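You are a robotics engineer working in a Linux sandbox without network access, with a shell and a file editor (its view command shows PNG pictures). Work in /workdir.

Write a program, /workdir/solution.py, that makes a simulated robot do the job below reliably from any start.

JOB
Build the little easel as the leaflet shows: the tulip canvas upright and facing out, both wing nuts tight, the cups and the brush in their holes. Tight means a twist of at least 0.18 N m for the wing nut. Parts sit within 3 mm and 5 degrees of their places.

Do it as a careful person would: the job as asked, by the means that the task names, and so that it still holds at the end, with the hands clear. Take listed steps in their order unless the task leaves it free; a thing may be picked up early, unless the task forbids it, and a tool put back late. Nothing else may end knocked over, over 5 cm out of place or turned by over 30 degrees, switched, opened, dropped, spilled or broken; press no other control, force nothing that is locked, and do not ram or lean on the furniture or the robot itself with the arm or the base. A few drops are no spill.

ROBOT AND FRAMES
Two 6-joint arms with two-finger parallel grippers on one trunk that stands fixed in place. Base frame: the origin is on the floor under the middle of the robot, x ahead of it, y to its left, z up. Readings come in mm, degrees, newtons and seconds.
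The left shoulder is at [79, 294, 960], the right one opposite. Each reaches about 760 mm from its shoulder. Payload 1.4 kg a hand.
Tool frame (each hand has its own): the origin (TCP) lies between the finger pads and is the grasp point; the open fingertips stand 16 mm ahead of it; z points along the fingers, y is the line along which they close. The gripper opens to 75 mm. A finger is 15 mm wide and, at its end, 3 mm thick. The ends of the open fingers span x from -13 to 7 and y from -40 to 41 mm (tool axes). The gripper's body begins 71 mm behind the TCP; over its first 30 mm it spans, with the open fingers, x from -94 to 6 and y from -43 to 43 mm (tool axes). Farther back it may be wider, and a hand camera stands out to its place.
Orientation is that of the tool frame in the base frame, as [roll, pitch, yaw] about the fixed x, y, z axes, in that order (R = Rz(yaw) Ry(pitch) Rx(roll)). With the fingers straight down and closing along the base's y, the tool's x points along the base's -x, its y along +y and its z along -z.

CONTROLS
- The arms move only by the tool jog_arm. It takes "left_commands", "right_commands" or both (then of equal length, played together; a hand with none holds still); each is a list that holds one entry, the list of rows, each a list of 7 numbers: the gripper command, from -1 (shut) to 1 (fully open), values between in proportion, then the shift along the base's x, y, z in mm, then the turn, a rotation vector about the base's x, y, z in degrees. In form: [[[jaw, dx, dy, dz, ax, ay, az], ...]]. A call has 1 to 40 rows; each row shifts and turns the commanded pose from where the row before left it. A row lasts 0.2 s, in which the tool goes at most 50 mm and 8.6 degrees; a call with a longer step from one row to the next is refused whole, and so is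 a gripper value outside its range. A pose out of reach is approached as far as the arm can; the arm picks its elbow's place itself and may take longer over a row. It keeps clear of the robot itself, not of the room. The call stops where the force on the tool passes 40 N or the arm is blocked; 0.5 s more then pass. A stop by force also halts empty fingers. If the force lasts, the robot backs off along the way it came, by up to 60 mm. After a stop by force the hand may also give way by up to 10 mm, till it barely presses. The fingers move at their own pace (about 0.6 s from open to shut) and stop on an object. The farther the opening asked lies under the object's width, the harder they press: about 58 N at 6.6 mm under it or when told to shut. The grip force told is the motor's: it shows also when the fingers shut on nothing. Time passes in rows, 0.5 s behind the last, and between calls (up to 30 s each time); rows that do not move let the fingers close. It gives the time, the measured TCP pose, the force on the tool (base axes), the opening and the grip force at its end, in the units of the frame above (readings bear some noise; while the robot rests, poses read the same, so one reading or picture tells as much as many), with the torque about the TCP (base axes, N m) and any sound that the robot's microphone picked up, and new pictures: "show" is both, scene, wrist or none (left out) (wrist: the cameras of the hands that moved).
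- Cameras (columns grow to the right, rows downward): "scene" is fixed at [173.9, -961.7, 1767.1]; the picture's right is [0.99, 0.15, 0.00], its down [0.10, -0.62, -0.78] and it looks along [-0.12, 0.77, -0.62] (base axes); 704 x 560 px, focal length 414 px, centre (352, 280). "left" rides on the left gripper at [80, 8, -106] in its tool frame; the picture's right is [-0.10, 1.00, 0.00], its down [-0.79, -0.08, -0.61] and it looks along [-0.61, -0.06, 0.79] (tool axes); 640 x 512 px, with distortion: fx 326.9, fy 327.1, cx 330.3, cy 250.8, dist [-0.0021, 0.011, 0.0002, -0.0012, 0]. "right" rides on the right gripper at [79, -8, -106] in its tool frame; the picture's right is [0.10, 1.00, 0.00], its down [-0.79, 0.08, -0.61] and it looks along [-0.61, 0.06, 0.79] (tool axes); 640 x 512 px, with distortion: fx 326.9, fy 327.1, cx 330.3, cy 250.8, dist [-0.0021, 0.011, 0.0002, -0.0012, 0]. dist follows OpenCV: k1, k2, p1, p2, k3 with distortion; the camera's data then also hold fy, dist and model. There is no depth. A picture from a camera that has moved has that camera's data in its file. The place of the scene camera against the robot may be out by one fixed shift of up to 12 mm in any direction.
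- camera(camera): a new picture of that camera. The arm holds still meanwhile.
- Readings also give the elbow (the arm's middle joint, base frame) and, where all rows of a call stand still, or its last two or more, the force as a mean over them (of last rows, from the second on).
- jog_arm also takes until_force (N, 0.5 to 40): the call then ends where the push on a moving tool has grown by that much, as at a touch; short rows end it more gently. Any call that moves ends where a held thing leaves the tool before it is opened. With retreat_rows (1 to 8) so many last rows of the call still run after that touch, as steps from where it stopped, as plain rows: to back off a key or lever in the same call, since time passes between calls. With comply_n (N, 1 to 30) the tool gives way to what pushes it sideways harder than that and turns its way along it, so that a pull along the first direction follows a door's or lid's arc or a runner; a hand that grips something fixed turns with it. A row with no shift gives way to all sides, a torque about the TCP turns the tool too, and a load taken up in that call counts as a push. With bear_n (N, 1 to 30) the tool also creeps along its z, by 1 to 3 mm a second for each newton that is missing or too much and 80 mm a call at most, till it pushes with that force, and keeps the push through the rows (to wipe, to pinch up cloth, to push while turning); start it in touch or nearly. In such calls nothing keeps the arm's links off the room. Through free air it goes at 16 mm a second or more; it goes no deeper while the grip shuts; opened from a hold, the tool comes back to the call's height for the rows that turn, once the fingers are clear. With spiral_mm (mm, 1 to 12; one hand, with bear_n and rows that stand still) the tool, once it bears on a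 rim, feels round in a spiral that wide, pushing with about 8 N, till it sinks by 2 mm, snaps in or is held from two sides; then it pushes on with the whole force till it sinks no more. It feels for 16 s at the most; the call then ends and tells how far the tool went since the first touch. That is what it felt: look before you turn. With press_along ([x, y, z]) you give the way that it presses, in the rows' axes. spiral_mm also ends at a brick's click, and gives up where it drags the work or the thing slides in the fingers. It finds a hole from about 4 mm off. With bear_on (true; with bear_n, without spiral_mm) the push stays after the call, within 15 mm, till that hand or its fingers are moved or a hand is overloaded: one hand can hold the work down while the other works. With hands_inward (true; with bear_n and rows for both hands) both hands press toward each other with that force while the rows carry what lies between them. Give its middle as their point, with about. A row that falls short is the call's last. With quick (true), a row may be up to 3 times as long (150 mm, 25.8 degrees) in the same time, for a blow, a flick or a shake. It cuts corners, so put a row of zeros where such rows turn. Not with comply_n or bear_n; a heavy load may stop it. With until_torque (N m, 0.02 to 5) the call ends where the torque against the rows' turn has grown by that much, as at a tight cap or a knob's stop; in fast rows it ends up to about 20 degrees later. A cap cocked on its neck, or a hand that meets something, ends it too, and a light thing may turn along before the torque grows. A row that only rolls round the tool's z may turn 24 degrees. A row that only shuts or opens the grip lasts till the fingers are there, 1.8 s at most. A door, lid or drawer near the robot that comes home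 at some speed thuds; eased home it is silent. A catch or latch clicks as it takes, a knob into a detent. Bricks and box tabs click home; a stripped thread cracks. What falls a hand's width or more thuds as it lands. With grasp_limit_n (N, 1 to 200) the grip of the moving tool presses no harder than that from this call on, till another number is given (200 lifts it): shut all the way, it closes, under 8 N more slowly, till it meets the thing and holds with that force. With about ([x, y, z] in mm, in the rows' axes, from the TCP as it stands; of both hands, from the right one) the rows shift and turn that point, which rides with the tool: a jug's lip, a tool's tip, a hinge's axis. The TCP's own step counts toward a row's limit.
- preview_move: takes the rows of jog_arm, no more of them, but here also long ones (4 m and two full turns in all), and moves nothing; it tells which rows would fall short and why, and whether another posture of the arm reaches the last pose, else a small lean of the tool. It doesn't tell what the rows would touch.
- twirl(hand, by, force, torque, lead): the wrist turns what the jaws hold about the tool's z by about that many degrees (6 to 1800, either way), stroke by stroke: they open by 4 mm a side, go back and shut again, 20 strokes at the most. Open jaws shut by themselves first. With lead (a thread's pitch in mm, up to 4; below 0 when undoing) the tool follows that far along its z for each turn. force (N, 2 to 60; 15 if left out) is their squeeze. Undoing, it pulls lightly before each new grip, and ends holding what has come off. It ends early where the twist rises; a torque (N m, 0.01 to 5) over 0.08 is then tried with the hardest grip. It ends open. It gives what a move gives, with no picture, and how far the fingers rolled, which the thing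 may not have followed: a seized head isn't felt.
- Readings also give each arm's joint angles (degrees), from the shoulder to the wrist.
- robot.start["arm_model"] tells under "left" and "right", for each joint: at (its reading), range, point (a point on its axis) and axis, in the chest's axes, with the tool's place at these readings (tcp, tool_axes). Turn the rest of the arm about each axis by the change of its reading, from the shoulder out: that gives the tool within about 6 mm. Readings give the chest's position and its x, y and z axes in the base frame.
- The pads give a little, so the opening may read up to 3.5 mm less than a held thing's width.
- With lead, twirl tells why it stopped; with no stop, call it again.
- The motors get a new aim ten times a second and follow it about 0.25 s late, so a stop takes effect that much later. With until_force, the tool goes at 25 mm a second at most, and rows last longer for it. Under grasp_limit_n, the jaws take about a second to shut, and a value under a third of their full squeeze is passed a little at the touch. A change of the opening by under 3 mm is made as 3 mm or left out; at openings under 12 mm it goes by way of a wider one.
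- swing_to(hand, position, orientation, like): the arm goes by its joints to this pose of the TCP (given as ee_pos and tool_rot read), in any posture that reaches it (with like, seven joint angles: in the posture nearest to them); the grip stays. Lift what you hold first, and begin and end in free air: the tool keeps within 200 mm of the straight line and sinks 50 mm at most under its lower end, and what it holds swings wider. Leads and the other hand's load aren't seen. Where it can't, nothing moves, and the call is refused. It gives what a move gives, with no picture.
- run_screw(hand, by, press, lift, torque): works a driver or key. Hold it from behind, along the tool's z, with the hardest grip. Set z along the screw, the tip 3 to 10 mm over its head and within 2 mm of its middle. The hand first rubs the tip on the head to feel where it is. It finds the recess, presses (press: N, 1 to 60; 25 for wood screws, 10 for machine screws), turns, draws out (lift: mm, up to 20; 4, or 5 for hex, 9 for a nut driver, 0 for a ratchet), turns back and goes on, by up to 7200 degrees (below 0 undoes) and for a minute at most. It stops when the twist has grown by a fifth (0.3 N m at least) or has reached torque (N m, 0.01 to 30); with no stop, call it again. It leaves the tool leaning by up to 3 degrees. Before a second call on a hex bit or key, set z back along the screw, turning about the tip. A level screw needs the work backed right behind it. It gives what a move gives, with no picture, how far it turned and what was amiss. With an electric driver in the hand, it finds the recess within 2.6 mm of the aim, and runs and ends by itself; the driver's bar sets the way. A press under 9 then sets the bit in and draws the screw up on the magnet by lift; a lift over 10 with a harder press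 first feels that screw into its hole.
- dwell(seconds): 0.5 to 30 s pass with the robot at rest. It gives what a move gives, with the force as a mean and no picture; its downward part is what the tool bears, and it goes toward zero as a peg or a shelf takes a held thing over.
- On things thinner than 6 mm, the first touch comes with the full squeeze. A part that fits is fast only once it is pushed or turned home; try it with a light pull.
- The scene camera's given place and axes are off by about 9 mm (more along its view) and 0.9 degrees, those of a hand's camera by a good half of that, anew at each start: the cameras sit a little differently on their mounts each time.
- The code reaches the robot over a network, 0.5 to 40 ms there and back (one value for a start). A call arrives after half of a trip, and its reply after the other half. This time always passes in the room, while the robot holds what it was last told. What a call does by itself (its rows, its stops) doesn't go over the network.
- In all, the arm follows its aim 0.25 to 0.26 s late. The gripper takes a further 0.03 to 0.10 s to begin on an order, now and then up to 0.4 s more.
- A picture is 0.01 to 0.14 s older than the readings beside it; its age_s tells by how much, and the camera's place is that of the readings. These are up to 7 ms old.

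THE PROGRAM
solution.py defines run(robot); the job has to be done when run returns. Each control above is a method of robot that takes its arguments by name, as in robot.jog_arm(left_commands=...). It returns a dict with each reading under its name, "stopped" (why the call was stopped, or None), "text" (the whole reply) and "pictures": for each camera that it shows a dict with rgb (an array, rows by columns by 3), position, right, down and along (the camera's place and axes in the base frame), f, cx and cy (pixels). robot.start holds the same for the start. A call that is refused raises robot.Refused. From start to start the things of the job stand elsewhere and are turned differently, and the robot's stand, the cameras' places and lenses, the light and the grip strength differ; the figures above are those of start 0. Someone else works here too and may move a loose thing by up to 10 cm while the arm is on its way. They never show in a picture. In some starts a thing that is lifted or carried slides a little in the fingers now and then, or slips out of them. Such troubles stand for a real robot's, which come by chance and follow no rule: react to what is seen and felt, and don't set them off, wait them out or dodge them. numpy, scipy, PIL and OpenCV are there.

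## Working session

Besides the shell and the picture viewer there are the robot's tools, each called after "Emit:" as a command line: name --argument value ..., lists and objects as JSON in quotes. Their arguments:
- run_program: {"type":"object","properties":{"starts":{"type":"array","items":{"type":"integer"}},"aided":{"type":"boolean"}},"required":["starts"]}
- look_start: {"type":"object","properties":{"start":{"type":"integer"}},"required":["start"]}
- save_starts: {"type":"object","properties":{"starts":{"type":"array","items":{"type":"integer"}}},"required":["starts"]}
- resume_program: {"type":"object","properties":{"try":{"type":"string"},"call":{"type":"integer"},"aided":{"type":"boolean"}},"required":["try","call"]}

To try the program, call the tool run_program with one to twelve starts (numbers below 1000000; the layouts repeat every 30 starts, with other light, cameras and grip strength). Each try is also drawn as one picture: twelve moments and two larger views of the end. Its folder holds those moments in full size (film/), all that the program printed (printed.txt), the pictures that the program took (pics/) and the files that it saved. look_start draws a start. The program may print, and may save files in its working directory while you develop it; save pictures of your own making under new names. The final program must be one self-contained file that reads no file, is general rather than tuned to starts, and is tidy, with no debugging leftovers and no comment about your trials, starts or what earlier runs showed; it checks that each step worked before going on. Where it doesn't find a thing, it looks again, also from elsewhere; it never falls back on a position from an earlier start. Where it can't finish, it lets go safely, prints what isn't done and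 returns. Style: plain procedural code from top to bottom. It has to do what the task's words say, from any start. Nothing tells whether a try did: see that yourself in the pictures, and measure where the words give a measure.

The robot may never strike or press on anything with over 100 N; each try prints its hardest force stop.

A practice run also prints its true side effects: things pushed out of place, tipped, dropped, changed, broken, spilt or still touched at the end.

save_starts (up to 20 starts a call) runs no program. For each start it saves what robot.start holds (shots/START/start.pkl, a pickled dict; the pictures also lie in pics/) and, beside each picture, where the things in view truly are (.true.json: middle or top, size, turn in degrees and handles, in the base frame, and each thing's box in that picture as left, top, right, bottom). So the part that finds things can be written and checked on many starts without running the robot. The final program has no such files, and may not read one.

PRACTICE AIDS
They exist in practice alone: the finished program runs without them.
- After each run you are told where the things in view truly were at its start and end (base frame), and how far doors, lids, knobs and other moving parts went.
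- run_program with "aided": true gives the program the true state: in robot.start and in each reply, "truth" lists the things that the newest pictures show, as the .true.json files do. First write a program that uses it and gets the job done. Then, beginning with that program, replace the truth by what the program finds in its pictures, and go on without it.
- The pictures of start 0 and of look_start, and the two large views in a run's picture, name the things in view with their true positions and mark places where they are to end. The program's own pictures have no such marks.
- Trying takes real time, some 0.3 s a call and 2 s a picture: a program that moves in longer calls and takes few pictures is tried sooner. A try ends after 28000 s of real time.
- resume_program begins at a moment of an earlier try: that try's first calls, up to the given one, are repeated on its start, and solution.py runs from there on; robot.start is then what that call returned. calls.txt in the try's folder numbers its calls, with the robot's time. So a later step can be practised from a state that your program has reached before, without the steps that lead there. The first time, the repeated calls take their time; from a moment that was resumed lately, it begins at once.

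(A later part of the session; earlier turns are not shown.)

```bash
cd /workdir; sed -n 540,1073p src/work.py
```

```text
    doubts = []
    for T in options:
        view = dict(S['blank'][hand], pose=T @ S['mount'][hand])
        for_part, for_mate = around(view)
        C, E, X = inv(view['pose']) @ part, inv(view['pose']) @ W, adjoint(inv(part) @ W)
        spread = X @ np.linalg.inv(edge_info(view, mate, E, for_mate) + easel_known) @ X.T + slop(C, tips.mean(0))
        info = edge_info(view, held['model'], C, for_part)
        spread = np.linalg.inv(known + np.linalg.solve(np.eye(6) + info @ spread, info))
        at_tips = [across @ goal[:3, :3] @ adjoint(frame(-tip))[:3] for tip in tips]
        doubts.append(np.sqrt(max(np.trace(A @ spread @ A.T) for A in at_tips)))
    for k in np.argsort(doubts)[:4]:
        try:
            travel(hand, options[k], 75)
            log('watch', len(options), np.sort(doubts)[[0, len(doubts) // 2]], options[k][:3, 3])
            return [hand]
        except Trouble:
            continue
    return []


def see_base(view, reach=5):
    """Fits the base to the view, near where it was last seen."""
    base = S['things']['base']
    prior, others = inv(view['pose']) @ base['pose'], in_front(view, 'base')
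    start = best_shift(view, base['model'], prior, reach, others)
    result = fit(view, base['model'], start, [6, 6, 1.5, 0.3, 0.3, 2], others, (4, 2.5, 1.5, 1, 0.8), prior)
    result['pose'] = view['pose'] @ result['C']
    log_fit(view, 'base', base['model'], result, others, gap(base['pose'], result['pose']))
    return result


def follow_base(views, reach=5):
    """Notes where the base has been pushed to, if it has. True if it was seen."""
    base = S['things']['base']
    good = [r for r in (see_base(view, reach) for view in views) if r['support'] > 0.65 and r['count'] > 70]
    if good:
        moved = np.average([gap(base['pose'], r['pose'])[[0, 1, 5]] for r in good], 0, [r['count'] ** 2 for r in good])
        if norm(moved[:2]) > 2.5 or abs(moved[2]) > 0.6:
            log('easel moved', moved)
            base['pose'] = nudged(base['pose'], moved)
    return len(good) > 0


def see_mate(view, step, others):
    """Fits the part of the easel that the step's part goes into."""
    mate, known = easel_parts(step)
    prior = inv(view['pose']) @ S['things']['base']['pose']
    starts = (prior, best_shift(view, mate, prior, 9, others))
    result = max((fit(view, mate, start, known, others, (3, 2, 1.5, 1, 0.8), prior) for start in starts), key=lambda r: r['support'])
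    log_fit(view, 'mate', mate, result, others, untwist(inv(prior) @ result['C']))
    return result


def known_about(T, shifts, turns):
    """A prior in a model's frame, from spreads along and about the axes of a frame T in it."""
    back = adjoint(inv(T))
    return back.T @ np.diag(1 / np.square([*shifts, *turns])) @ back


def evidence(result, prior, hold, spread):
    """What a fit's edges alone tell about the change from its prior, given a further spread: a weight and a pull."""
    damp = np.linalg.inv(np.eye(6) + result['info'] @ spread) * (result['support'] > 0.45)
    return damp @ result['info'], damp @ (result['info'] + hold) @ untwist(inv(prior) @ result['C'])


def see_held(view, others):
    """Fits the held part in its own hand's view, and follows it if it has slid between the pads."""
    held = S['held']
    to_camera = inv(view['pose']) @ tool(held['hand'])
    prior, pads = to_camera @ held['taken'], inv(held['taken']) @ PAD
    hold = known_about(pads, (1, 0.25, 1), (0.4, 0.7, 0.4))
    result = fit(view, held['model'], prior, hold, others, (2.5, 1.5, 1, 0.8))
    if result['support'] < (0.5 if result['count'] < 80 else 0.75):
        loose = known_about(pads, (4, 0.4, 4), (0.7, 6, 0.7))
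        starts = [prior @ pads @ shift(x, 0, z) @ ry(turn) @ inv(pads) for x, z, turn in SLIDES]
        best = max((fit(view, held['model'], start, loose, others, prior=prior) for start in starts), key=lambda r: r['support'])
        if best['support'] > max(result['support'] + 0.15, 0.65):
            log('slid in the hand', result['support'], best['support'], untwist(inv(prior @ pads) @ best['C'] @ pads))
            prior, hold = best['C'], hold / 4
            held.update(taken=inv(to_camera) @ prior, slid=True)
            result = fit(view, held['model'], prior, hold, others, (1.5, 1, 0.8))
    log_fit(view, 'held ' + held['name'], held['model'], result, others, untwist(inv(prior @ pads) @ result['C'] @ pads))
    return result['support'], hold, *evidence(result, prior, hold, slop(prior, pads[:3, 3]))


SLIDES = [(0, 0, 0), (0, 0, 4), (4, 0, 0), (-4, 0, 0), (0, 0, 6), (0, 0, -6), (0, 0, 13), (0, 0, -13)]


def line_up(step, hands):
    """Measures how the held part stands to its place in the easel, with the cameras of these hands, its own first.

    Two small errors are weighed, both in the part's frame: of the hand against the easel, and of the part in the hand.
    True if the part was seen in the hand.
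    """
    held, views = S['held'], [look(hand) for hand in hands]
    seen = follow_base(views)
    W, tip = S['things']['base']['pose'], np.mean(step['tips'], 0)
    known = easel_parts(step)[1]
    support, hold, weight, own_pull = see_held(views[0], around(views[0])[0])
    X = inv(W) @ tool(held['hand']) @ held['taken']
    total, pull, both = np.zeros((12, 12)), np.concatenate([np.zeros(6), own_pull]), np.hstack([np.eye(6)] * 2)
    total[:6, :6], total[6:, 6:] = known_about(inv(held['taken']), (2.5, 2.5, 2.5), (0.5, 0.5, 0.5)), hold + weight
    for view in views:
        for_part, for_mate = around(view)
        prior = inv(view['pose']) @ W
        mate = see_mate(view, step, for_mate)
        seen |= mate['support'] > 0.4
        if view is views[0]:
            weight, more = evidence(mate, prior, known, slop(prior, apply(X, tip)))
            total[:6, :6] += adjoint(X).T @ weight @ adjoint(X)
            pull[:6] -= adjoint(X).T @ more
        elif mate['support'] > 0.45:
            so_far, A = both @ np.linalg.solve(total, pull), adjoint(inv(X))
            spread = A @ np.linalg.inv(mate['info'] + known) @ A.T + slop(mate['C'] @ X, tip)
            hold = np.linalg.inv(both @ np.linalg.solve(total, both.T) + spread) / 2
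            prior = mate['C'] @ X @ twist(so_far)
            starts = (prior, mate['C'] @ inv(W) @ tool(held['hand']) @ held['pose'])
            part = max((fit(view, held['model'], start, hold, for_part, (3, 2, 1.5, 1, 0.8), prior) for start in starts),
                       key=lambda r: r['support'])
            log_fit(view, held['name'], held['model'], part, for_part, untwist(inv(prior) @ part['C']))
            if 'slid' in held and part['support'] < 0.58:
                raise Trouble('the ' + held['name'] + ' has slid in the fingers')
            weight, more = evidence(part, prior, hold, spread)
            total += both.T @ weight @ both
            pull += both.T @ (more + weight @ so_far)
    if not seen:
        S['doubts'].add('base')
        raise Trouble('the easel is not where it was')
    change = np.linalg.solve(total, pull)
    log('line_up', change, np.sqrt(np.diag(both @ np.linalg.solve(total, both.T))))
    held['pose'] = held['taken'] @ twist(both @ change)
    return support > 0.5


def ramp(keys):
    """Rows between key rows; the first number of a key tells how many rows lead to it."""
    keys = np.array(keys, float)
    return np.concatenate([keys[:1, 1:]] + [np.linspace(a[1:], b[1:], int(b[0]) + 1)[1:] for a, b in zip(keys, keys[1:])])


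def leaning(step, goal, signs):
    """The tool's poses, forces and bearing points that work a part in: it lands leaning, so that one edge dips into the
    hole, slides till that edge meets the hole's wall, and is then set straight."""
    held, W = S['held'], S['things']['base']['pose']
    out = W[:3, :3] @ step['out']
    u, v = signs[0] * W[:3, 0], signs[1] * np.cross(out, W[:3, 0])
    mouth = frame(out * step['lead']) @ W @ goal @ inv(held['pose'])
    tips = apply(held['pose'], np.array(step['tips'], float))
    first = tips[(apply(mouth, tips) @ u).argmax()]
    lean, swing = (5.0, 0.0) if len(tips) == 1 else (3.0, 1.3)
    # rows, lean to u and to v, swing of the far tip, slide along u and v, height, force along u and v, press, way to the middle
    k = ramp([(0, lean, 5, -swing, -2.2, -2.2, 5, 0, 0, 0, 0), (4, lean, 5, -swing, -2.2, -2.2, -1.5, 0, 0, 0, 0),
              (2, lean, 5, -swing, -2.2, -2.2, -1.5, 0, 0, 1, 0), (6, lean, 5, -swing, 1.2, 1.2, -1.5, 0.7, 0.7, 1, 0),
              (2, lean, 5, -swing, 1.2, 1.2, -3, 0.7, 0.7, 1.2, 0), (5, 0, 5, -swing, 0, 1.2, -4, 0, 0.7, 1.2, 1),
              (5, 0, 5, swing, 0, 1.2, -4, 0, 0.7, 1.2, 1), (5, 0, 0, 0, 0, 0, -5, 0, 0, 1.5, 1),
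              (2, 0.7, 0, 0, 0, 0, -5, 0, 0, 1.8, 1), (2, -0.7, -1, 0, 0, 0, -5, 0, 0, 1.8, 1), (2, 0, 0, 0, 0, 0, -5, 0, 0, 1.8, 1)])
    k[:, 5] = np.maximum(k[:, 5], -0.9 / stiffness(held['hand'], mouth, first, out))
    u2, v2, pivot = step['sense'] * u, step['sense'] * v, apply(mouth, first)
    turns = rot(k[:, :3] @ [np.cross(out, u), np.cross(out, v), np.cross(v2, u)])
    poses = frame(pivot + k[:, 3:6] @ [u2, v2, out], turns) @ frame(-pivot) @ mouth
    return poses, k[:, 6:9] @ [u2, v2, -out], first + k[:, 9:] * (tips.mean(0) - first)


def height_of(step, goal):
    """How far the held part's tips still are from home, the farthest of them."""
    held, W = S['held'], S['things']['base']['pose']
    tips = np.array(step['tips'], float)
    return ((apply(inv(W) @ tool(held['hand']) @ held['pose'], tips) - apply(goal, tips)) @ step['out']).max()


def way_in(step, goal, height):
    """The tool's pose with the held part so high over its home."""
    return S['things']['base']['pose'] @ frame(step['out'] * height) @ goal @ inv(S['held']['pose'])


def turned(T, point, turns):
    """The tool's pose turned about one of its points by each of the rotation vectors."""
    return frame(apply(T, point), rot(turns)) @ frame(-apply(T, point)) @ T


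def relax(hand):
    """Takes the strain off a hand that is held fast."""
    for _ in range(2):
        drive(hand, [tool(hand)] * 2)


def press_home(step, goal, hands):
    """Pushes the entered part home, harder and with a wiggle where it sticks. True if it got there."""
    held, W = S['held'], S['things']['base']['pose']
    hand, out, tip = held['hand'], W[:3, :3] @ step['out'], apply(held['pose'], np.mean(step['tips'], 0))
    S['goal'][hand] = way_in(step, goal, max(min(height_of(step, goal), step['lead'] - 5), 0))
    glide(hand, way_in(step, goal, -1), 6, push=-out * step['force'][0] / 2, point=tip)
    log('home?', height_of(step, goal), off_by(hand, way_in(step, goal, 0), tip))
    T = way_in(step, goal, 0)
    wiggle = np.array([(1, 0), (0, 1), (-1, 0), (0, -1), (0, 0), (0, 0)]) @ [W[:3, 0], np.cross(out, W[:3, 0])] * 0.8
    for force in step['force']:
        drive(hand, turned(T, tip, wiggle), -out * force, tip, (6, 2))
        log('pushed', force, height_of(step, goal), off_by(hand, T, tip), gap(T, tool(hand))[3:], S['now'][hand + '_force'])
        if height_of(step, goal) < 0.8:
            break
    drive(hand, [way_in(step, goal, min(height_of(step, goal), 0))] * 2, -out / 2, tip, (6, 2))
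    log('eased', height_of(step, goal), off_by(hand, T, tip))
    return height_of(step, goal) < 3


def centre_home(step, goal, hands):
    """Stands the canvas down in the middle of the groove, along which it can slide."""
    held, along = S['held'], S['things']['base']['pose'][:3, 0]
    hand, lead = held['hand'], 0.0
    for attempt in range(6):
        S['goal'][hand], T = tool(hand), frame(along * lead) @ way_in(step, goal, 0)
        settle(hand, shift(z=4) @ T, held['pose'][:3, 3], 1.0, tries=2)
        drive(hand, shift(z=np.array([2, 0, -1, -1, -1])) @ T, -np.array([0, 0, 0, 1, 2])[:, None] * UP, held['pose'][:3, 3])
        line_up(step, hands)
        aside = off_by(hand, way_in(step, goal, 0), held['pose'][:3, 3]) @ along
        log('aside', aside, height_of(step, goal))
        if abs(aside) < 1.0:
            break
        lead -= aside / 2
    return height_of(step, goal) < 3


def caught(step, goal, hands):
    """True if the nut is seen to have sunk far enough onto its stud for the thread to hold it."""
    line_up(step, hands)
    log('caught?', height_of(step, goal))
    return height_of(step, goal) < step['lead'] - 2.6


def drop_home(step, goal, hands):
    """Lowers the washer till the fingertips are just over the crossbar. True if it is seen to be on the stud."""
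    held = S['held']
    S['goal'][held['hand']] = way_in(step, goal, height_of(step, goal))
    glide(held['hand'], way_in(step, goal, 4), 2)
    seen = line_up(step, hands)
    off = off_by(held['hand'], way_in(step, goal, 0), held['pose'][:3, 3])
    log('home?', seen, off, (tool(held['hand']) @ held['pose'])[2, 2])
    return seen and norm(off[:2]) < 8 and off[2] < 8


def twist_in(step, goal, hands):
    """Twists the entered peg on, under a push that the loose base can bear. True if it is far enough in to stay."""
    held = S['held']
    hand, out, tip = held['hand'], S['things']['base']['pose'][:3, :3] @ step['out'], apply(held['pose'], step['tips'][0])
    for force in step['force']:
        k = ramp([(0, 0, force / 2), (2, 0, force)] + [(3, 8, force), (3, -8, force)] * 4 + [(3, 0, force)])
        drive(hand, turned(way_in(step, goal, max(height_of(step, goal) - 2, 0)), tip, k[:, :1] * out), -k[:, 1:] * out, tip)
        drive(hand, [way_in(step, goal, height_of(step, goal))] * 3)
        line_up(step, hands)
        depth = step['lead'] - height_of(step, goal)
        log('twisted', force, depth, off_by(hand, way_in(step, goal, 0), tip))
        if not 1.5 < depth < 6:
            break
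    return depth > 4.8


def insert(step, goal, hands):
    """Works the held part into the mouth of its place and then home."""
    held, lead = S['held'], step['lead']
    hand, out = held['hand'], S['things']['base']['pose'][:3, :3] @ step['out']
    strokes = np.array([leaning(step, goal, signs)[0][[0, 6, 14, 24]] for signs in step['leans']])
    q, slack = solve_arm(hand, strokes)
    free = clearance(hand, q.reshape(-1, 6), opening(hand), obstacles(hand)).reshape(slack.shape)
    ease = np.minimum(slack.min(1), 6) + np.minimum(free.min(1), 3) * 2
    order = [int(k) for k in np.argsort(-ease) if ease[k] > min(ease.max() - 2, 4)]
    log('leans', slack.min(1), free.min(1), order)
    for attempt in range(12):
        settle(hand, way_in(step, goal, lead + 6), apply(held['pose'], np.mean(step['tips'], 0)), 1.5, out, 2)
        line_up(step, hands)
        poses, forces, points = leaning(step, goal, step['leans'][order[attempt % len(order)]])
        settle(hand, poses[0], points[0], 1.0, out, 3)
        if not drive(hand, poses[1:], forces[1:], points[1:]):
            raise Trouble('the ' + hand + ' arm was stopped at the easel')
        log('entered?', attempt, height_of(step, goal) - lead, off_by(hand, poses[-1], points[-1]))
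        if height_of(step, goal) < lead - step['bite'] and step['finish'](step, goal, hands):
            return
        drive(hand, [tool(hand)] * 2)
    raise Trouble('the ' + held['name'] + ' did not go in')


def bring(step, goal):
    """Takes the held part to just before its place, and the other hand to where it can watch. Gives the hands that see it."""
    hand = S['held']['hand']
    travel(hand, S['things']['base']['pose'] @ frame(step['hover']) @ goal @ inv(S['held']['pose']))
    hands = [hand] + watch(step, goal, [way_in(step, goal, 0), way_in(step, goal, step['lead'])])
    line_up(step, hands)
    return hands


# ---------------------------------------------------------------- checking a fitted part, and pinching a peg home

def see_fitted(view, name, step):
    """How the part that was let go sits in the easel, or None if the view doesn't show it there; and the easel's pose."""
    thing = S['things'][name]
    follow_base([view])
    thing['pose'] = S['things']['base']['pose'] @ thing['seat']
    mate, slide = see_mate(view, step, in_front(view, 'base')), 4 * (step['kind'] == 'peg')
    prior, others = mate['C'] @ thing['seat'], in_front(view, name)
    hold = firmness(thing['seat'], 1.2 + slide * np.abs(step['out']), (1.5, 1.5, 1.5))
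    starts = [mate['C'] @ frame(step['out'] * way * slide) @ thing['seat'] for way in {0, -1, 1, -2, -3, 2} if slide or way == 0]
    part = max((fit(view, thing['model'], start, hold, others, (3, 2, 1.5, 1, 0.8)) for start in starts), key=lambda r: r['support'])
    seat, line = inv(mate['C']) @ part['C'], unit(apply(inv(mate['C']), (0, 0, 0)) - thing['seat'][:3, 3])
    off = gap(thing['seat'], seat)[:3] * (1 - np.abs(step['out']) * (slide > 0))
    log_fit(view, 'placed ' + name, thing['model'], part, others, gap(step['goal'], seat))
    log('placed', name, view['hand'], mate['support'], part['count'], part['support'], gap(step['goal'], seat)[:3], norm(off - line * (off @ line)))
    there = part['support'] > 0.56 and part['count'] > 20 and norm(off - line * (off @ line)) < 3
    return seat if there else None, view['pose'] @ mate['C']


def is_there(name, step):
    """True if a hand's camera shows the part in its place, from where the hands are or from another side."""
    for turn, hand in enumerate([S['things'][name]['by'], OTHER[S['things'][name]['by']]] * 3):
        if turn > 1:
            poses = lookouts(hand, S['things'][name]['pose'][:3, 3], 160 + 20 * turn, obstacles(hand))
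            if len(poses) == 0:
                continue
            travel(hand, poses[0], 75)
        if see_fitted(look(hand), name, step)[0] is not None:
            return True
    return False


PINCH = np.array([-3.0, 0.0, 7.0])


def pinch_costs(hand, step, things, least=2):
    """The least cost of setting the fingers before a peg and behind its upright, first straight and then askew.

    Gives that cost and, in the base's frame, the tool's two poses; the hand comes from the upright's outer side.
    """
    outward = 90 - 90 * np.sign(step['goal'][0, 3])
    flip, pitch, roll, askew = np.array([(180 * (pitch > 0), pitch, roll, askew) for pitch in (-46, -50, -55, -60, 60, 63)
                                         for roll in (0, -4, 4) for askew in (-33, 33)]).T
    poses = np.array([step['goal'] @ shift(y=-4) @ rx(roll) @ rz(outward + flip + turn) @ ry(-pitch) @ frame(R=DOWN) @ frame(-PINCH)
                      for turn in np.outer([0, 1, 1 / 3, 2 / 3], askew)])
    stations = np.concatenate([poses, shift(y=-8) @ poses[:1], shift(y=-8) @ poses[:1] @ shift(z=-30), poses[1:] @ shift(z=-30)])
    cost = effort(hand, things['base']['pose'] @ stations, 75, scenery(things), least) + np.abs(roll) / 4 + (pitch > 0)
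    return cost.min(), poses[:2, cost.argmin()]


def pinch(hand, end, width):
    """Shuts the fingers bit by bit from that opening on, while the tool goes to end, and opens them again."""
    poses = np.concatenate([[S['goal'][hand]] * 3, between(S['goal'][hand], end, 10), [end] * 4])
    S['goal'][hand] = end
    send(hand, forward(hand, beyond(hand, solve_arm(hand, poses)[0])), ramp([(0, width + 8), (3, width), (10, 29), (3, 25)])[:, 0], grasp_limit_n=200)
    log('pinched', opening(hand), S['now'][hand + '_gripper_force'], gap(end, tool(hand)))
    set_grip(hand, 68)


def pinch_home(name, step):
    """Squeezes the entered peg into its upright. True once it is seen to be home.

    The straight pinch ends when the peg's tip comes out behind and meets the finger; the askew one leaves room for the tip,
    and a last straight one sets the peg square again.
    """
    costs, poses = both_hands(pinch_costs, step, S['things'])
    log('pinch', costs)
    if np.isinf(costs.min()):
        raise Trouble('there is no room to press the ' + name + ' home')
    hand, (straight, askew) = list(SIDE)[costs.argmin()], poses[costs.argmin()]
    park(OTHER[hand])
    travel(hand, S['things']['base']['pose'] @ shift(y=-6) @ straight @ shift(z=-30), 75)
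    for attempt in range(5):
        seat, W = see_fitted(look(hand), name, step)
        log_truth(name)
        if seat is not None:
            S['things'][name]['seat'] = seat
        proud = (S['things'][name]['seat'] - step['goal'])[:3, 3] @ step['out']
        if seat is not None and proud < 1.5 + 0.3 * attempt or seat is None and attempt > 0:
            break
        if proud > 6:
            settle(hand, W @ shift(y=1 - proud / 2) @ straight, PINCH, 1.5, tries=2, width=75)
            pinch(hand, W @ shift(y=-1) @ straight, 38 + proud)
        glide(hand, W @ straight)
        settle(hand, W @ shift(y=-1) @ askew, PINCH, 1.5, tries=2)
        pinch(hand, W @ askew, 44)
        glide(hand, W @ shift(y=2) @ straight)
        pinch(hand, S['goal'][hand], 46)
        glide(hand, W @ straight @ shift(z=-30), width=75)
    return seat is not None and proud < 2.7


# ---------------------------------------------------------------- tightening a wing nut

def wrench_costs(hand, step, things, least=2, ends=np.arange(0, 360, 15), span=90):
    """The least cost of turning a nut on its stud by span degrees, so that the grip ends at one of these yaws; that grip and yaw."""
    W, G = things['base']['pose'], grip_poses('nut')
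    stations = np.array([shift(z=z) @ rz(turn) for z in (3, 9) for turn in np.linspace(-8, span + 6, 5)] + [shift(z=35) @ rz(span)])
    T = frame(apply(W, step['goal'][:3, 3])) @ rz(ends)[:, None] @ stations[:, None, None] @ G
    others = boxes_of(block(-22, 22, -22, 22, 0, 24), W @ shift(-2 * step['goal'][0, 3]) @ step['goal'])
    cost = effort(hand, T.reshape(len(T), -1, 4, 4), 46, scenery(things) + others, least).reshape(T.shape[1:3])
    cost += own_costs('nut') + distrust(hand, T[0])
    turn, grip = np.unravel_index(cost.argmin(), cost.shape)
    return cost.min(), G[grip], ends[turn]


def reach_nut(name, step, ends, span):
    """Takes the hand that can best turn the nut so to just over it. Gives that hand, its grip and the yaw to end at, or None."""
    costs, grips, ends = both_hands(wrench_costs, step, without(name), 2, ends, span)
    log('wrench', costs, ends)
    if np.isinf(costs.min()):
        return None
    hand, grip, end = list(SIDE)[costs.argmin()], grips[costs.argmin()], ends[costs.argmin()]
    at = S['things']['base']['pose'] @ S['things'][name]['seat']
    S['failed'].append(dict(hand=hand, T=frame(at[:3, 3]) @ rz(end - 8) @ grip))
    park(OTHER[hand])
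    travel(hand, frame(at[:3, 3] + 25 * UP) @ rz(end + span) @ grip, 46)
    return hand, grip, end


def note_nut(name, pose):
    S['things'][name].update(pose=pose, seat=inv(S['things']['base']['pose']) @ pose)


def see_nut(hand, name, sure=0.62):
    """Notes where the nut stands and how it is turned; other turns are tried unless the fit is sure. True if it is there."""
    view, pose = look(hand), S['things']['base']['pose'] @ S['things'][name]['seat']
    prior = inv(view['pose']) @ pose
    best = fit(view, NUT, best_shift(view, NUT, prior, 6), [2, 2, 1, 0.5, 0.5, 1.5], (), (3, 2, 1.5, 1, 0.8), prior)
    if best['support'] < sure:
        starts = [best_shift(view, NUT, prior @ rz(turn), 12) for turn in range(0, 180, 12)]
        other = max((fit(view, NUT, start, [3, 3, 1, 0.5, 0.5, 5]) for start in starts), key=lambda r: r['support'])
        best = other if other['support'] > best['support'] + 0.04 else best
    seen = view['pose'] @ best['C']
    log_fit(view, 'nut', NUT, best, (), gap(pose, seen))
    note_nut(name, frame(seen[:3, 3]) @ rz(yaw_of(seen)) if best['support'] > 0.55 else pose)
    return best['support'] > 0.55


def grip_nut(hand, name, grip, yaw):
    """Shuts the fingers on the nut with the grip at that yaw. Gives the nut's place."""
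    at = frame(S['things'][name]['pose'][:3, 3])
    settle(hand, at @ rz(yaw) @ grip, inv(grip)[:3, 3], 1.2, tries=2)
    set_grip(hand, 0, 2, grasp_limit_n=200)
    return at


def free_nut(hand, name, grip, start, then=()):
    """Opens the fingers and goes on through the poses then. Notes how far they have turned the nut since that yaw."""
    thing, turn = S['things'][name], wrap(start - yaw_of(tool(hand) @ inv(grip)))
    note_nut(name, thing['pose'] @ rz(-turn))
    thing['turned'] = thing.get('turned', 0) + turn
    S['failed'] = S['failed'] if turn < 20 else []
    drive(hand, [tool(hand)] * 3 + list(then), pace=(30, 8), width=46)


def twist_on(hand):
    """The clockwise torque (N m) of the fingers, from how far the soft joints trail their command."""
    q = angles(hand)
    J = leverage(hand, q, PAD[:3, 3]) / STIFFNESS[:, None]
    usual = np.diag(np.square(0.25 / np.array([5, 5, 5, 0.08, 0.08, 2])))
    return -np.linalg.solve(J.T @ J + usual, J.T @ (joints(hand, S['aim'][hand])[0] - q))[5]


def run_down(name, step):
    """Gives the nut quarter turns, held by its hub and by its wing tips in turn, till it bites. False if it isn't on the stud."""
    plan, misses = reach_nut(name, step, np.arange(0, 360, 15), 90), 0
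    if plan is None:
        raise Trouble('there is no room to turn the ' + name)
    hand, grip, end = plan
    for stroke in range(32):
        seen = see_nut(hand, name)
        start = min(end + 12 + (yaw_of(S['things'][name]['pose']) - end - 12) % 90, end + 96)
        at = grip_nut(hand, name, grip, start)
        misses = misses + 1 if opening(hand) < 9 else 0
        free = misses or drive(hand, at @ rz(np.linspace(start, end, 13)[1:]) @ grip, pace=(30, 8), until_torque=0.15)
        yaw = end + wrap(yaw_of(tool(hand) @ inv(grip)) - end)
        log('stroke', start - end, yaw - end, opening(hand), twist_on(hand))
        if misses > 2 or not misses and (not free or yaw > end + 1.3):
            break
        free_nut(hand, name, grip, start, at @ rz(np.linspace(yaw, end + 90, 13)) @ grip)
    relax(hand)
    free_nut(hand, name, grip, start)
    retreat(hand, 25)
    return see_nut(hand, name, 1) or seen or not misses


def tighten(name, step):
    """Turns the nut on bit by bit, by its wing tips or else by its hub. True once it takes about twice the twist asked for."""
    before = yaw_of(S['things'][name]['pose'])
    for across, span, width in ((94, 30, 26), (0, 60, 9)):
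        plan = reach_nut(name, step, before + across - span - np.array([0, 180]), span)
        if plan:
            break
    else:
        return False
    hand, grip, end = plan
    see_nut(hand, name)
    start = end + span + np.clip(wrap(yaw_of(S['things'][name]['pose']) - before, 180), -6, 6)
    at, twists, tight = grip_nut(hand, name, grip, start), [0, 0, 0], False
    for yaw in np.arange(start - 3, end - 7, -3):
        if tight or opening(hand) < width or not drive(hand, [at @ rz(yaw) @ grip] * 3):
            break
        twists.append(twist_on(hand))
        log('tighten', start - yaw, opening(hand), twists[-1], S['now'][hand + '_ft_torque'][2])
        tight = (twists[-1] > 0.42 or min(twists[-4:]) > 0.32) and S['now'][hand + '_ft_torque'][2] > 0.2
    relax(hand)
    free_nut(hand, name, grip, start)
    retreat(hand, 25)
    see_nut(hand, name, 1)
    return tight


def screw_down(name, step):
    """Runs the nut down and tightens it. False if it isn't on the stud."""
    for attempt in range(9):
        if attempt % 3 == 0 and not run_down(name, step):
            return False
        if tighten(name, step) and S['things'][name]['turned'] > 1200:
            log('screwed', S['things'][name]['turned'])
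            return True
    raise Trouble('the ' + name + ' could not be tightened')


# ---------------------------------------------------------------- the leaflet's steps

def step(kind, place, lead, hover, tips=((0, 0, 0),), out=UP, force=(2.5, 5, 10), sense=1, bite=3.2, finish=press_home,
         leans=((1, 1), (1, -1), (-1, -1), (-1, 1))):
    return dict(kind=kind, goal=shift(*place), lead=lead, hover=np.array(hover, float), tips=tips, out=np.array(out, float),
                force=force, sense=sense, bite=bite, finish=finish, leans=leans)


ENDS = [(x, 0, 0) for x in POSTS]
ONE_WAY = ((1, -1), (-1, -1))
STEPS = ([step('upright', (x, 35, 0), 18, (0, 0, 48), [(0, 0, -18)]) for x in POSTS[::-1]]
         + [step('peg', (x, 27.2, 22), 20, (0, -42, 18), [(0, 20, 0)], (0, -1, 0), (2.5, 3, 3.5),
                 bite=1.2, finish=twist_in, leans=ONE_WAY) for x in POSTS]
         + [step('ledge', (0, 35, 29), 131, (0, 0, 178), ENDS, sense=-1),
            step('canvas', (0, 16.3, 42), 13, (0, -22, 42), ENDS, finish=centre_home, leans=ONE_WAY),
            step('clamp', (0, 35, 132), 28, (0, 0, 75), ENDS, sense=-1),
            step('crossbar', (0, 35, 160), 23, (0, 0, 48), ENDS, sense=-1)]
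         + [step('washer', (x, 35, 172), 11, (0, 0, 36), sense=-1, finish=drop_home) for x in POSTS]
         + [step('nut', (x, 35, 174), 9, (0, 0, 34), sense=-1, bite=0.8, finish=caught) for x in POSTS]
         + [step('cup', (x, -50, -20), 20, (0, 0, 48)) for x in (-45, 45)] + [step('brush', (103, -48, -20), 20, (0, 0, 48))])
```

```bash
cd /workdir; cat src/ctl.py; cat src/plan.py; cat src/devlog.py; cat src/dev3.py
```

```text
# ---------------------------------------------------------------- moving

class Trouble(Exception):
    """A step did not work out; the text says how."""


def reading(hand):
    now = S['now']
    return frame(now[hand + '_ee_pos'], Rotation.from_euler('xyz', now[hand + '_tool_rot'], degrees=True).as_matrix())


def angles(hand):
    return joints(hand, reading(hand))[0]


def tool(hand):
    return true_pose(hand, angles(hand))


def opening(hand):
    return S['now'][hand + '_opening']


def send(hand, aims, width=None, **options):
    """Plays the aims (commanded poses) row by row. True if the call ran to its end."""
    jaws = np.zeros(len(aims)) + (S['jaw'][hand] if width is None else np.clip(width / 37.5 - 1, -1, 1))
    S['jaw'][hand] = jaws[-1]
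    for first in range(0, len(aims), 40):
        part = np.concatenate([[S['aim'][hand]], aims[first:first + 40]])
        rows = np.column_stack([jaws[first:first + 40], gap(part[:-1], part[1:])]).tolist()
        S['now'] = S['robot'].jog_arm(**{hand + '_commands': [rows]}, **options)
        stopped = S['now']['stopped'] or ''
        short = stopped or 'out of reach' in S['now']['text'] or norm(gap(part[-1], reading(hand))[:3]) > 45
        log_call(hand, part, options)
        S['aim'][hand] = part[-1]
        if short:
            anchor(hand)
        check_hold(hand, stopped)
        if short:
            return False
    return True


def anchor(hand):
    """Commands the arm to where it stands, since a call that falls short leaves its commanded pose unknown."""
    now, q = S['now'], angles(hand)
    S['aim'][hand] = reading(hand)
    S['adrift'].add(hand)
    if np.minimum(q - Q_LOW, Q_HIGH - q).min() > 2.5:
        with contextlib.suppress(S['robot'].Refused):
            log_swing(hand)
            S['now'] = S['robot'].swing_to(hand=hand, position=now[hand + '_ee_pos'], orientation=now[hand + '_tool_rot'],
                                           like=now[hand + '_joint angles'])
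            log('anchored', hand, S['now']['stopped'], gap(S['aim'][hand], reading(hand)))
            S['adrift'] -= set() if S['now']['stopped'] else {hand}


def check_hold(hand, stopped):
    """Notes a part that has slipped out of the fingers as lying somewhere below them."""
    held = S['held']
    if held and held['hand'] == hand and (opening(hand) < held['width'] - 4 or 'left the tool' in stopped):
        pose = tool(hand) @ held['pose']
        under = shift(*pose[:2, 3], TABLE) @ rz(yaw_of(pose @ inv(KINDS[held['kind']]['rest']))) @ KINDS[held['kind']]['rest']
        S['things'][held['name']] = new_thing(held['kind'], held['source'] if norm((pose - held['source'])[:2, 3]) < 15 else under)
        S['held'], S['goal'][hand] = None, tool(hand)
        S['doubts'].add(held['name'])
        raise Trouble('the ' + held['name'] + ' slipped out of the fingers')


def new_thing(kind, pose):
    return {'kind': kind, 'model': KINDS[kind]['model'], 'pose': pose}


def in_rows(hand, path, pace):
    """Cuts a path of joint angles into commanded poses, at most pace mm and degrees apart."""
    aims = [S['aim'][hand]]
    for a, b in zip([joints(hand, aims[0])[0]] + list(path[:-1]), path):
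        count = int(np.abs(b - a).max() / 9) + 1
        while True:
            poses = np.concatenate([aims[-1:], forward(hand, np.linspace(a, b, count + 1)[1:])])
            steps = gap(poses[:-1], poses[1:])
            excess = max(norm(steps[:, :3]).max() / pace[0], norm(steps[:, 3:]).max() / pace[1])
            if excess <= 1:
                break
            count = int(count * excess) + 1
        aims += list(poses[1:])
    return np.array(aims[1:])


def set_grip(hand, width, rows=3, **options):
    send(hand, np.array([S['aim'][hand]] * rows), width, **options)


def leverage(hand, q, point):
    """For each joint, the shift (m) of a point of the tool and its turn, per radian."""
    links = chain(hand, q)
    axes = joint_axes(hand, links)
    at = (links[6][..., :3, :3] * np.asarray(point, float)[..., None, :]).sum(-1) + links[6][..., :3, 3]
    arms = at[..., None, :] - np.stack([link[..., :3, 3] for link in links[:6]], -2)
    return np.concatenate([np.cross(axes, arms) / 1000, axes], -1)


def stiffness(hand, T, point, way):
    """The force (N) for each mm that a point of the tool, held in line, is commanded beyond a stop."""
    J = leverage(hand, solve_arm(hand, T)[0], point)[:, :3]
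    return way @ np.linalg.solve(1000 * J.T @ (np.radians(1 / STIFFNESS)[:, None] * J), way)


def beyond(hand, q, push=(0, 0, 0), point=(0, 0, 0)):
    """The command with which the soft joints reach q, bear the load, and push (N) with a point of the tool."""
    loads, held = [(point, push)], S['held']
    if held and held['hand'] == hand:
        loads.append((apply(held['pose'], KINDS[held['kind']]['middle']), UP * held['weight']))
    torque = sum((leverage(hand, q, at)[..., :3] * np.asarray(force, float)[..., None, :]).sum(-1) for at, force in loads)
    return np.clip(q + S['lag'][hand] + torque / STIFFNESS, Q_LOW + 0.5, Q_HIGH - 0.5)


def drive(hand, poses, push=(0, 0, 0), point=(0, 0, 0), pace=(30, 6), **options):
    """Takes the tool through true poses."""
    S['goal'][hand] = poses[-1]
    return send(hand, in_rows(hand, beyond(hand, solve_arm(hand, np.asarray(poses))[0], push, point), pace), **options)


def glide(hand, T, step=12.0, **options):
    """Goes straight to T, in rows of step mm at most."""
    way = gap(S['goal'][hand], T)
    count = int(max(norm(way[:3]) / step, norm(way[3:]) / 5)) + 1
    return drive(hand, between(S['goal'][hand], T, count), **options)


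def off_by(hand, T, point):
    return apply(tool(hand), point) - apply(T, point)


def settle(hand, T, point=(0, 0, 0), within=1.0, way=UP, tries=4, most=12, **options):
    """Goes to T through free air and corrects till the point is within so many mm, twice that along the way.

    A hand that stays farther off than most has met something.
    """
    offs = []
    for attempt in range(tries):
        arrived = glide(hand, T, **options)
        off = off_by(hand, T, point)
        offs.append(off)
        if norm(off) > most * (0.3 if not arrived else 0.75 if attempt else 1.1):
            log('  settle', *offs)
            S['goal'][hand], S['lag'][hand] = tool(hand), np.zeros(6)
            anchor(hand)
            raise Trouble('the ' + hand + ' hand was held up')
        if norm(off - way * (off @ way) / 2) < within:
            break
        S['lag'][hand] += 0.5 * np.clip(solve_arm(hand, T)[0] - angles(hand), -2, 2)
    log('  settle', *offs)


# ---------------------------------------------------------------- calibration

def look(hand):
    """A picture of the hand's camera, with the camera's pose and the hand itself masked out."""
    reply = S['robot'].camera(camera=hand)
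    view = make_view(reply['pictures'][hand])
    view.update(hand=hand, q=angles(hand), opening=opening(hand))
    view['pose'] = camera_pose(hand, view['q'])
    view['blocked'] = cover(view, gripper(round(view['opening'])), inv(S['mount'][hand]), 3)
    log_view(view, reply)
    return view


def misses(sights, marks):
    out = np.zeros((len(sights), 6))
    for hand in SIDE:
        own = [i for i, sight in enumerate(sights) if sight['hand'] == hand]
        if own:
            q, C, mark = (np.array([sights[i][key] for i in own]) for key in ('q', 'C', 'mark'))
            out[own] = untwist(inv(marks[mark]) @ camera_pose(hand, q) @ C)
    return out


def note_sight(view, result, mark):
    """Keeps a measured pose of something that stands still, for the arm's calibration."""
    slop = adjoint(inv(S['mount'][view['hand']] @ result['C'])) * [0.5, 0.5, 0.5, 0.12, 0.12, 0.12]
    spread = np.linalg.inv(result['info'] + np.eye(6) * 1e-3) + slop @ slop.T
    S['sights'].append({'hand': view['hand'], 'q': view['q'], 'C': result['C'], 'mark': mark,
                        'weight': np.linalg.inv(np.linalg.cholesky(spread))})


def oddness():
    """How unusual both arms' errors are, in spreads; a shoulder's level shift counts by what is left of it at the tool."""
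    away = np.array([S['errors'][hand] - ARM_USUAL for hand in SIDE])
    for row, hand in zip(away, SIDE):
        q = joints(hand, frame((400, 300 * SIDE[hand], 850), DOWN))[0]
        row[12:14] = (true_pose(hand, q) - forward(hand, q))[:2, 3] - [1.4, 0]
    return away / ARM_SPREAD


def calibrate():
    """Adjusts both arms' errors and the places of the things seen till all sights agree."""
    sights, size = S['sights'], len(ARM_USUAL)
    weights = np.array([sight['weight'] for sight in sights])
    own = np.array([sight['mark'] for sight in sights])
    for scale in (30, 8, 4, 3):
        marks = np.array(S['marks'])
        miss, odd = misses(sights, marks), oddness()
        J = np.zeros((len(sights), 6, 2 * size + 3 * len(marks)))
        hold = np.eye(J.shape[2]) / 100
        for k in range(size):
            for hand in SIDE:
                S['errors'][hand][k] += 0.01
            change, odder = (misses(sights, marks) - miss) / 0.01, (oddness() - odd) / 0.01
            for i, hand in enumerate(SIDE):
                S['errors'][hand][k] -= 0.01
                J[:, :, i * size + k] = change * np.array([sight['hand'] == hand for sight in sights])[:, None]
                hold[i * size:(i + 1) * size, i * size + k] = odder[i]
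        for k, step in enumerate(np.eye(3) * 0.01):
            J[np.arange(len(sights)), :, 2 * size + 3 * own + k] = (misses(sights, nudged(marks, step)) - miss) / 0.01
        miss = (weights @ miss[..., None])[..., 0]
        trust = 1 / np.sqrt(1 + (norm(miss) / scale) ** 2)
        J = np.vstack([((weights @ J) * trust[:, None, None]).reshape(6 * len(sights), -1), hold])
        step = -np.linalg.solve(J.T @ J, J.T @ np.concatenate([(miss * trust[:, None]).ravel(), odd.ravel(), np.zeros(3 * len(marks))]))
        for i, hand in enumerate(SIDE):
            S['errors'][hand] += step[i * size:(i + 1) * size]
        S['marks'] = list(nudged(marks, step[2 * size:].reshape(-1, 3)))
    log('calibrate', len(sights), np.sort(norm(miss))[[len(miss) // 2, -1]], *[S['errors'][hand].round(1) for hand in SIDE])


def nudged(T, step):
    """The pose slid over the table and turned about its own origin by step (x, y, yaw)."""
    step = np.asarray(step, float)
    return frame(T[..., :3, 3] + step * [1, 1, 0], (rz(step[..., 2]) @ T)[..., :3, :3])


def begin(robot):
    S.clear()
    S.update(robot=robot, now=robot.start, sights=[], marks=[], jaw={hand: 1.0 for hand in SIDE},
             errors={hand: ARM_USUAL.copy() for hand in SIDE}, mount={hand: mount(hand) for hand in SIDE})
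    S.update(aim={hand: reading(hand) for hand in SIDE}, goal={hand: tool(hand) for hand in SIDE},
             lag={hand: np.zeros(6) for hand in SIDE}, things={}, held=None, blank={}, doubts=set(), failed=[], keep_off=[], shunned=[],
             adrift=set(), chance=np.random.default_rng(0),
             table=np.array([[100, -820], [860, 840]]), prepared=0, done=0, unchecked=None, riding=None, upset=False)


def find_camera(hand):
    views = []
    for width in (30, 50, 75):
        set_grip(hand, width, 4)
        views.append(look(hand))
        views[-1]['blocked'][:] = 0
    S['mount'][hand], support = find_mount(hand, views)
    S['blank'][hand] = {key: views[-1][key] for key in ('hand', 'fx', 'fy', 'cx', 'cy', 'dist')}
    S['blank'][hand]['blocked'] = cover(views[-1], gripper(75), inv(S['mount'][hand]), 3)
    log('mount', hand, untwist(inv(mount(hand)) @ S['mount'][hand]), support)


# ---------------------------------------------------------------- keeping clear

def bounds(model):
    """The model's bodies as boxes (low and high corner) in its own frame."""
    return np.array([(body['corners'].min(0), body['corners'].max(0)) for body in model['solids']])


@functools.lru_cache(200)
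def hand_balls(width):
    """The hand with its camera as balls (x, y, z, radius) in the tool frame."""
    rows = [(14.5, 1.5, -3.5, 2), (8, 2, -10, 3), (0, 2.8, -17, 3), (-10, 3.8, -25, 4), (-22, 6, -33, 3), (-35, 9, -41, 3),
            (-48, 11.5, -53, 3), (-66, 13, -80, 4)]
    balls = [(x, s * (width / 2 + r), z, r) for z, r, back, count in rows for x in np.linspace(back, 5.6 - r, count) for s in (-1, 1)]
    balls += [(x, y, -82, 21) for x in (-76, -44, -12) for y in (-27, 0, 27)]
    balls += [(-48, 0, -125, 40), (-46, 0, -160, 42), (0, 0, -122, 13), (25, 0, -122, 13), (50, 0, -122, 13)]
    return np.array(balls)


def fill(model, size=17.0):
    """Balls that cover a model."""
    balls = []
    for low, high in bounds(model):
        counts = np.ceil((high - low) / size).astype(int)
        cell = (high - low) / counts
        balls += [(*(low + cell * (np.array(i) + 0.5)), norm(cell) / 2) for i in np.ndindex(*counts)]
    return np.array(balls)


def balls_on(links, hand, width, load=None):
    """The centres (stack, ball, xyz) and radii of the balls that make up an arm with these links, its hand and its load."""
    own = np.vstack([hand_balls(round(width)), [*apply(S['mount'][hand], (0, 0, -11)), 14]] + ([] if load is None else [load]))
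    centres = [apply(links[6], own[:, :3]), apply(links[4], [(0, 0, 0), (52, 0, 0), (0, 0, 74)]),
               apply(links[2], [(0, 0, 0), (65, 0, 55), (125, 0, 60), (185, 0, 60)])]
    return np.concatenate(centres, -2), np.concatenate([own[:, 3], [42, 36, 45, 48, 42, 40, 40]])


def arm_balls(hand, q, width, load=None):
    return balls_on(frame(S['errors'][hand][12:15]) @ np.array(chain(hand, true_joints(hand, q))), hand, width, load)


def boxes_of(model, pose):
    return [(inv(pose), low, high) for low, high in bounds(model)]


def without(*names):
    return {name: thing for name, thing in S['things'].items() if name not in names}


def scenery(things):
    """Boxes for the robot's stand and for these things."""
    boxes = [(np.eye(4), np.array(low, float), np.array(high, float)) for low, high in ROBOT]
    return boxes + [box for thing in things.values() for box in boxes_of(thing['model'], thing['pose'])]


def arm_boxes(hand, q, width=75, load=None, margin=0):
    centres, radii = arm_balls(hand, q, width, load)
    return [(np.eye(4), c - r - margin, c + r + margin) for c, r in zip(centres, radii) if r > 5]


def obstacles(hand):
    """All that an arm has to keep off just now, but the table top."""
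    other = OTHER[hand]
    return scenery(S['things']) + S['keep_off'] + arm_boxes(other, angles(other), opening(other), margin=25)


def room(centres, radii, boxes, cap=40.0):
    """The least distance (at most cap) from each stack's balls to the boxes."""
    least = np.full(len(centres), cap)
    lows, highs = (centres - radii[:, None]).min(1) - cap, (centres + radii[:, None]).max(1) + cap
    for T, low, high in boxes:
        middle, half = apply(inv(T), (low + high) / 2), np.abs(T[:3, :3].T) @ (high - low) / 2
        near = np.nonzero(((middle + half > lows) & (middle - half < highs)).all(1))[0]
        if len(near):
            out = np.abs(apply(T, centres[near]) - (low + high) / 2) - (high - low) / 2
            distance = norm(np.maximum(out, 0)) + np.minimum(out.max(-1), 0) - radii
            least[near] = np.minimum(least[near], distance.min(1))
    return least


def clearances(hand, q, width, boxes, load=None, floor=TABLE):
    """The room round the whole arm, and round its bulky parts.

    The robot shuns its own body by its readings, so the arm as read must be clear of that too.
    """
    centres, radii = arm_balls(hand, q, width, load)
    height, big = centres[..., 2] - radii - floor + np.where(radii < 4, 8, 0), radii > 12
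    bulk = np.minimum(room(centres[:, big], radii[big], boxes), room(*balls_on(chain(hand, q), hand, width), scenery({})))
    return np.min([room(centres[:, ~big], radii[~big], boxes), height.min(1), bulk], 0), bulk


def clearance(*arguments):
    return clearances(*arguments)[0]


def finely(path, step):
    """The path of joint angles cut up so that no point of the arm goes more than about step mm at a time."""
    return np.vstack([np.linspace(a, b, int(np.abs(b - a) @ LEVERS / step) + 2) for a, b in zip(path, path[1:])])


def route(hand, start, goal, width, boxes, load=None):
    """Joint angles to pass on a free way from start to goal, or None. The room asked for grows away from both ends."""
    ends = np.array([start, goal])
    tight = np.minimum(clearance(hand, ends, width, boxes, load, TABLE + 35) - 1.5, 3)
    places = true_pose(hand, ends)
    chance = np.random.default_rng(0)

    def free(path, most):
        q = finely([start] + path, 14)
        gone = norm(true_pose(hand, q)[:, None, :3, 3] - places[:, :3, 3])
        needed = np.minimum(most, (tight + np.where(tight < 0, 0.15, most / 150) * gone).min(1))
        return all((clearance(hand, q[some], width, boxes, load, TABLE + 35) >= needed[some]).all()
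                   for some in (slice(None, None, 7), slice(None)))

    def beside(T, offset):
        return np.clip(solve_arm(hand, frame(offset) @ T)[0], Q_LOW + 4, Q_HIGH - 4)

    def ways():
        yield [goal]
        for level in np.arange(places[:, 2, 3].min() + 40, 1180, 40):
            yield [beside(T, UP * (level - T[2, 3])) for T in places if level > T[2, 3]] + [goal]
        for attempt in range(300):
            first, last = (beside(T, chance.uniform([-80, -60, 0], [70, 60, 150]) * chance.uniform(0.2, 1)) for T in places)
            middle = (first + last) / 2 + chance.normal(0, 1, 6) * [15, 15, 15, 20, 15, 20] - [0, 20, 0, 0, 0, 0]
            yield [first, np.clip(middle, Q_LOW + 4, Q_HIGH - 4), last, goal]

    return next((path for most in (22, 12, 6) for path in ways() if free(path, most)), None)


LEVERS = np.array([7, 7, 6, 4, 3, 2])
PLATFORM = block(-150, 163, -436, 436, 795, 860)
ROBOT = [((-150, -441, 790), (168, 441, 865)), ((-78, -78, 860), (78, 78, 1800)),
         ((-10, 230, 860), (130, 370, 1025)), ((-10, -370, 860), (130, -230, 1025))]
import pickle, time, os
np.set_printoptions(precision=2,suppress=True,linewidth=220)
D={'n':0,'v':0,'log':None,'calls':[],'t0':time.process_time()}
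def log(*a):
    if D['log'] is None: D['log']=open('log.txt','w')
    print(f"[{D['n']}]",*[round(float(x),2) if isinstance(x,(float,np.floating)) else x for x in a],file=D['log']); D['log'].flush()
def log_call(hand,part,options):
    D['n']+=1; r=S['now']
    with open('calls.pk','ab') as f: pickle.dump(dict(n=D['n'],hand=hand,aims=part[[0,-2,-1]],rows=len(part)-1,options=options,jaw=S['jaw'][hand],now={k:v for k,v in r.items() if k!='pictures'}),f)
    if r['stopped'] or 'reach' in r['text']: log('!!',hand,r['stopped'],[l for l in r['text'].split('\n') if 'reach' in l])
def log_view(view,reply):
    D['n']+=1; view['n']=D['n']
    d={k:v for k,v in view.items() if k not in ('rgb','gx','gy','blocked')}; d['mount']=S['mount'][view['hand']]; d['truth']=D['truth']=reply.get('truth')
    with open('views.pk','ab') as f: pickle.dump(d,f)
def truth(name,hand=None):
    r=S['robot'].camera(camera=hand or 'scene'); D['n']+=1
    return [t for t in r.get('truth',[]) if t['name']==name]
def log_fit(view,name,model,result,others,delta):
    log('  fit',name,'n',result['count'],'sup',result['support'],delta)
    pts=contour(view,model,result['C'],others)[0]
    with open('fits.pk','ab') as f: pickle.dump(dict(n=view['n'],name=name,uv=project(view,apply(result['C'],pts)),C=result['C'],support=result['support']),f)
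def checkpoint(**extra):
    with open('state_%d.pk'%D['n'],'wb') as f: pickle.dump(({k:v for k,v in S.items() if k not in('robot','now','views')},{k:v for k,v in S['now'].items() if k!='pictures'},extra),f)
def restore(robot,path):
    s,now,extra=pickle.load(open(path,'rb')); S.clear(); S['pressing']=None; S.update(s); S['robot']=robot; S['now']=now; D['n']=int(path.split('_')[-1][:-3]); return extra
def log_truth(name=None):
    kinds={'base':'base','upright':'upright','peg':'peg','ledge':'canvas ledge','canvas':'tulip','clamp':'clamp','crossbar':'crossbar','washer':'washer','nut':'nut','cup':'cup','brush':'brush'}
    tr=D.get('truth') or []; b=[t for t in tr if t['name']=='easel base']
    if b: D['base']=shift(*b[0]['centre'])@shift(z=13)@rz(b[0]['yaw'])
    if 'base' not in D: return
    for t in tr:
        if name is None or kinds[name.split()[0]] in t['name']:
            p=apply(inv(D['base']),t['centre'])
            if abs(p[0])<130 and abs(p[1])<85: log('  TRUTH',t['name'],p,'yaw',wrap(t['yaw']-yaw_of(D['base'])),'tilt',t['tilt'],t['foot_top_z'])
def restore_at(robot,run,n):
    import glob
    d=glob.glob('/workdir/runs/'+run+'*')[0]; k=max(k for k in [int(f.split('_')[-1][:-3]) for f in glob.glob(d+'/state_*.pk')] if k<=n); extra=restore(robot,d+'/state_%d.pk'%k); D['n']=n
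    with open(d+'/calls.pk','rb') as f:
        while f.peek(1):
            c=pickle.load(f)
            if k<c['n']<=n: S['now']=c['now']; h=c['hand']; S['aim'][h]=c['aims'][-1]; S['jaw'][h]=c['jaw']; S['goal'][h]=tool(h)
    return extra
def log_end():
    log('END',S['done'],S['now']['time'],time.process_time()-D['t0']); print('calls',D['n'],'cpu',round(time.process_time()-D['t0']))
def log_swing(hand): D['n']+=1


LIMIT = 15
def run(robot):
    import glob
    t = robot.start['time']; found = []
    for d in sorted(glob.glob('/workdir/runs/0*')):
        if os.path.exists(d + '/calls.txt') and int(d.split('/')[-1][:3]) >= 40:
            for line in open(d + '/calls.txt'):
                w = line.split()
                if w and w[0].isdigit() and abs(float(w[1]) - t) < 0.06 and os.path.exists(d + '/state_%s.pk' % w[0]): found.append((int(w[0]), d))
    n, d = max(found)
    restore(robot, d + '/state_%d.pk' % n); log('resumed', d, n)
    if 'adrift' not in S: S.update(adrift={'left', 'right'}, chance=np.random.default_rng(0), home=S['marks'][-1])
    try:
        while S['done'] < LIMIT: finish_step()
        print('done', S['done'])
    except Trouble as trouble: print('stopped', trouble)
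    for hand in SIDE: park(hand); look(hand)
    log_truth(); log_end()
```

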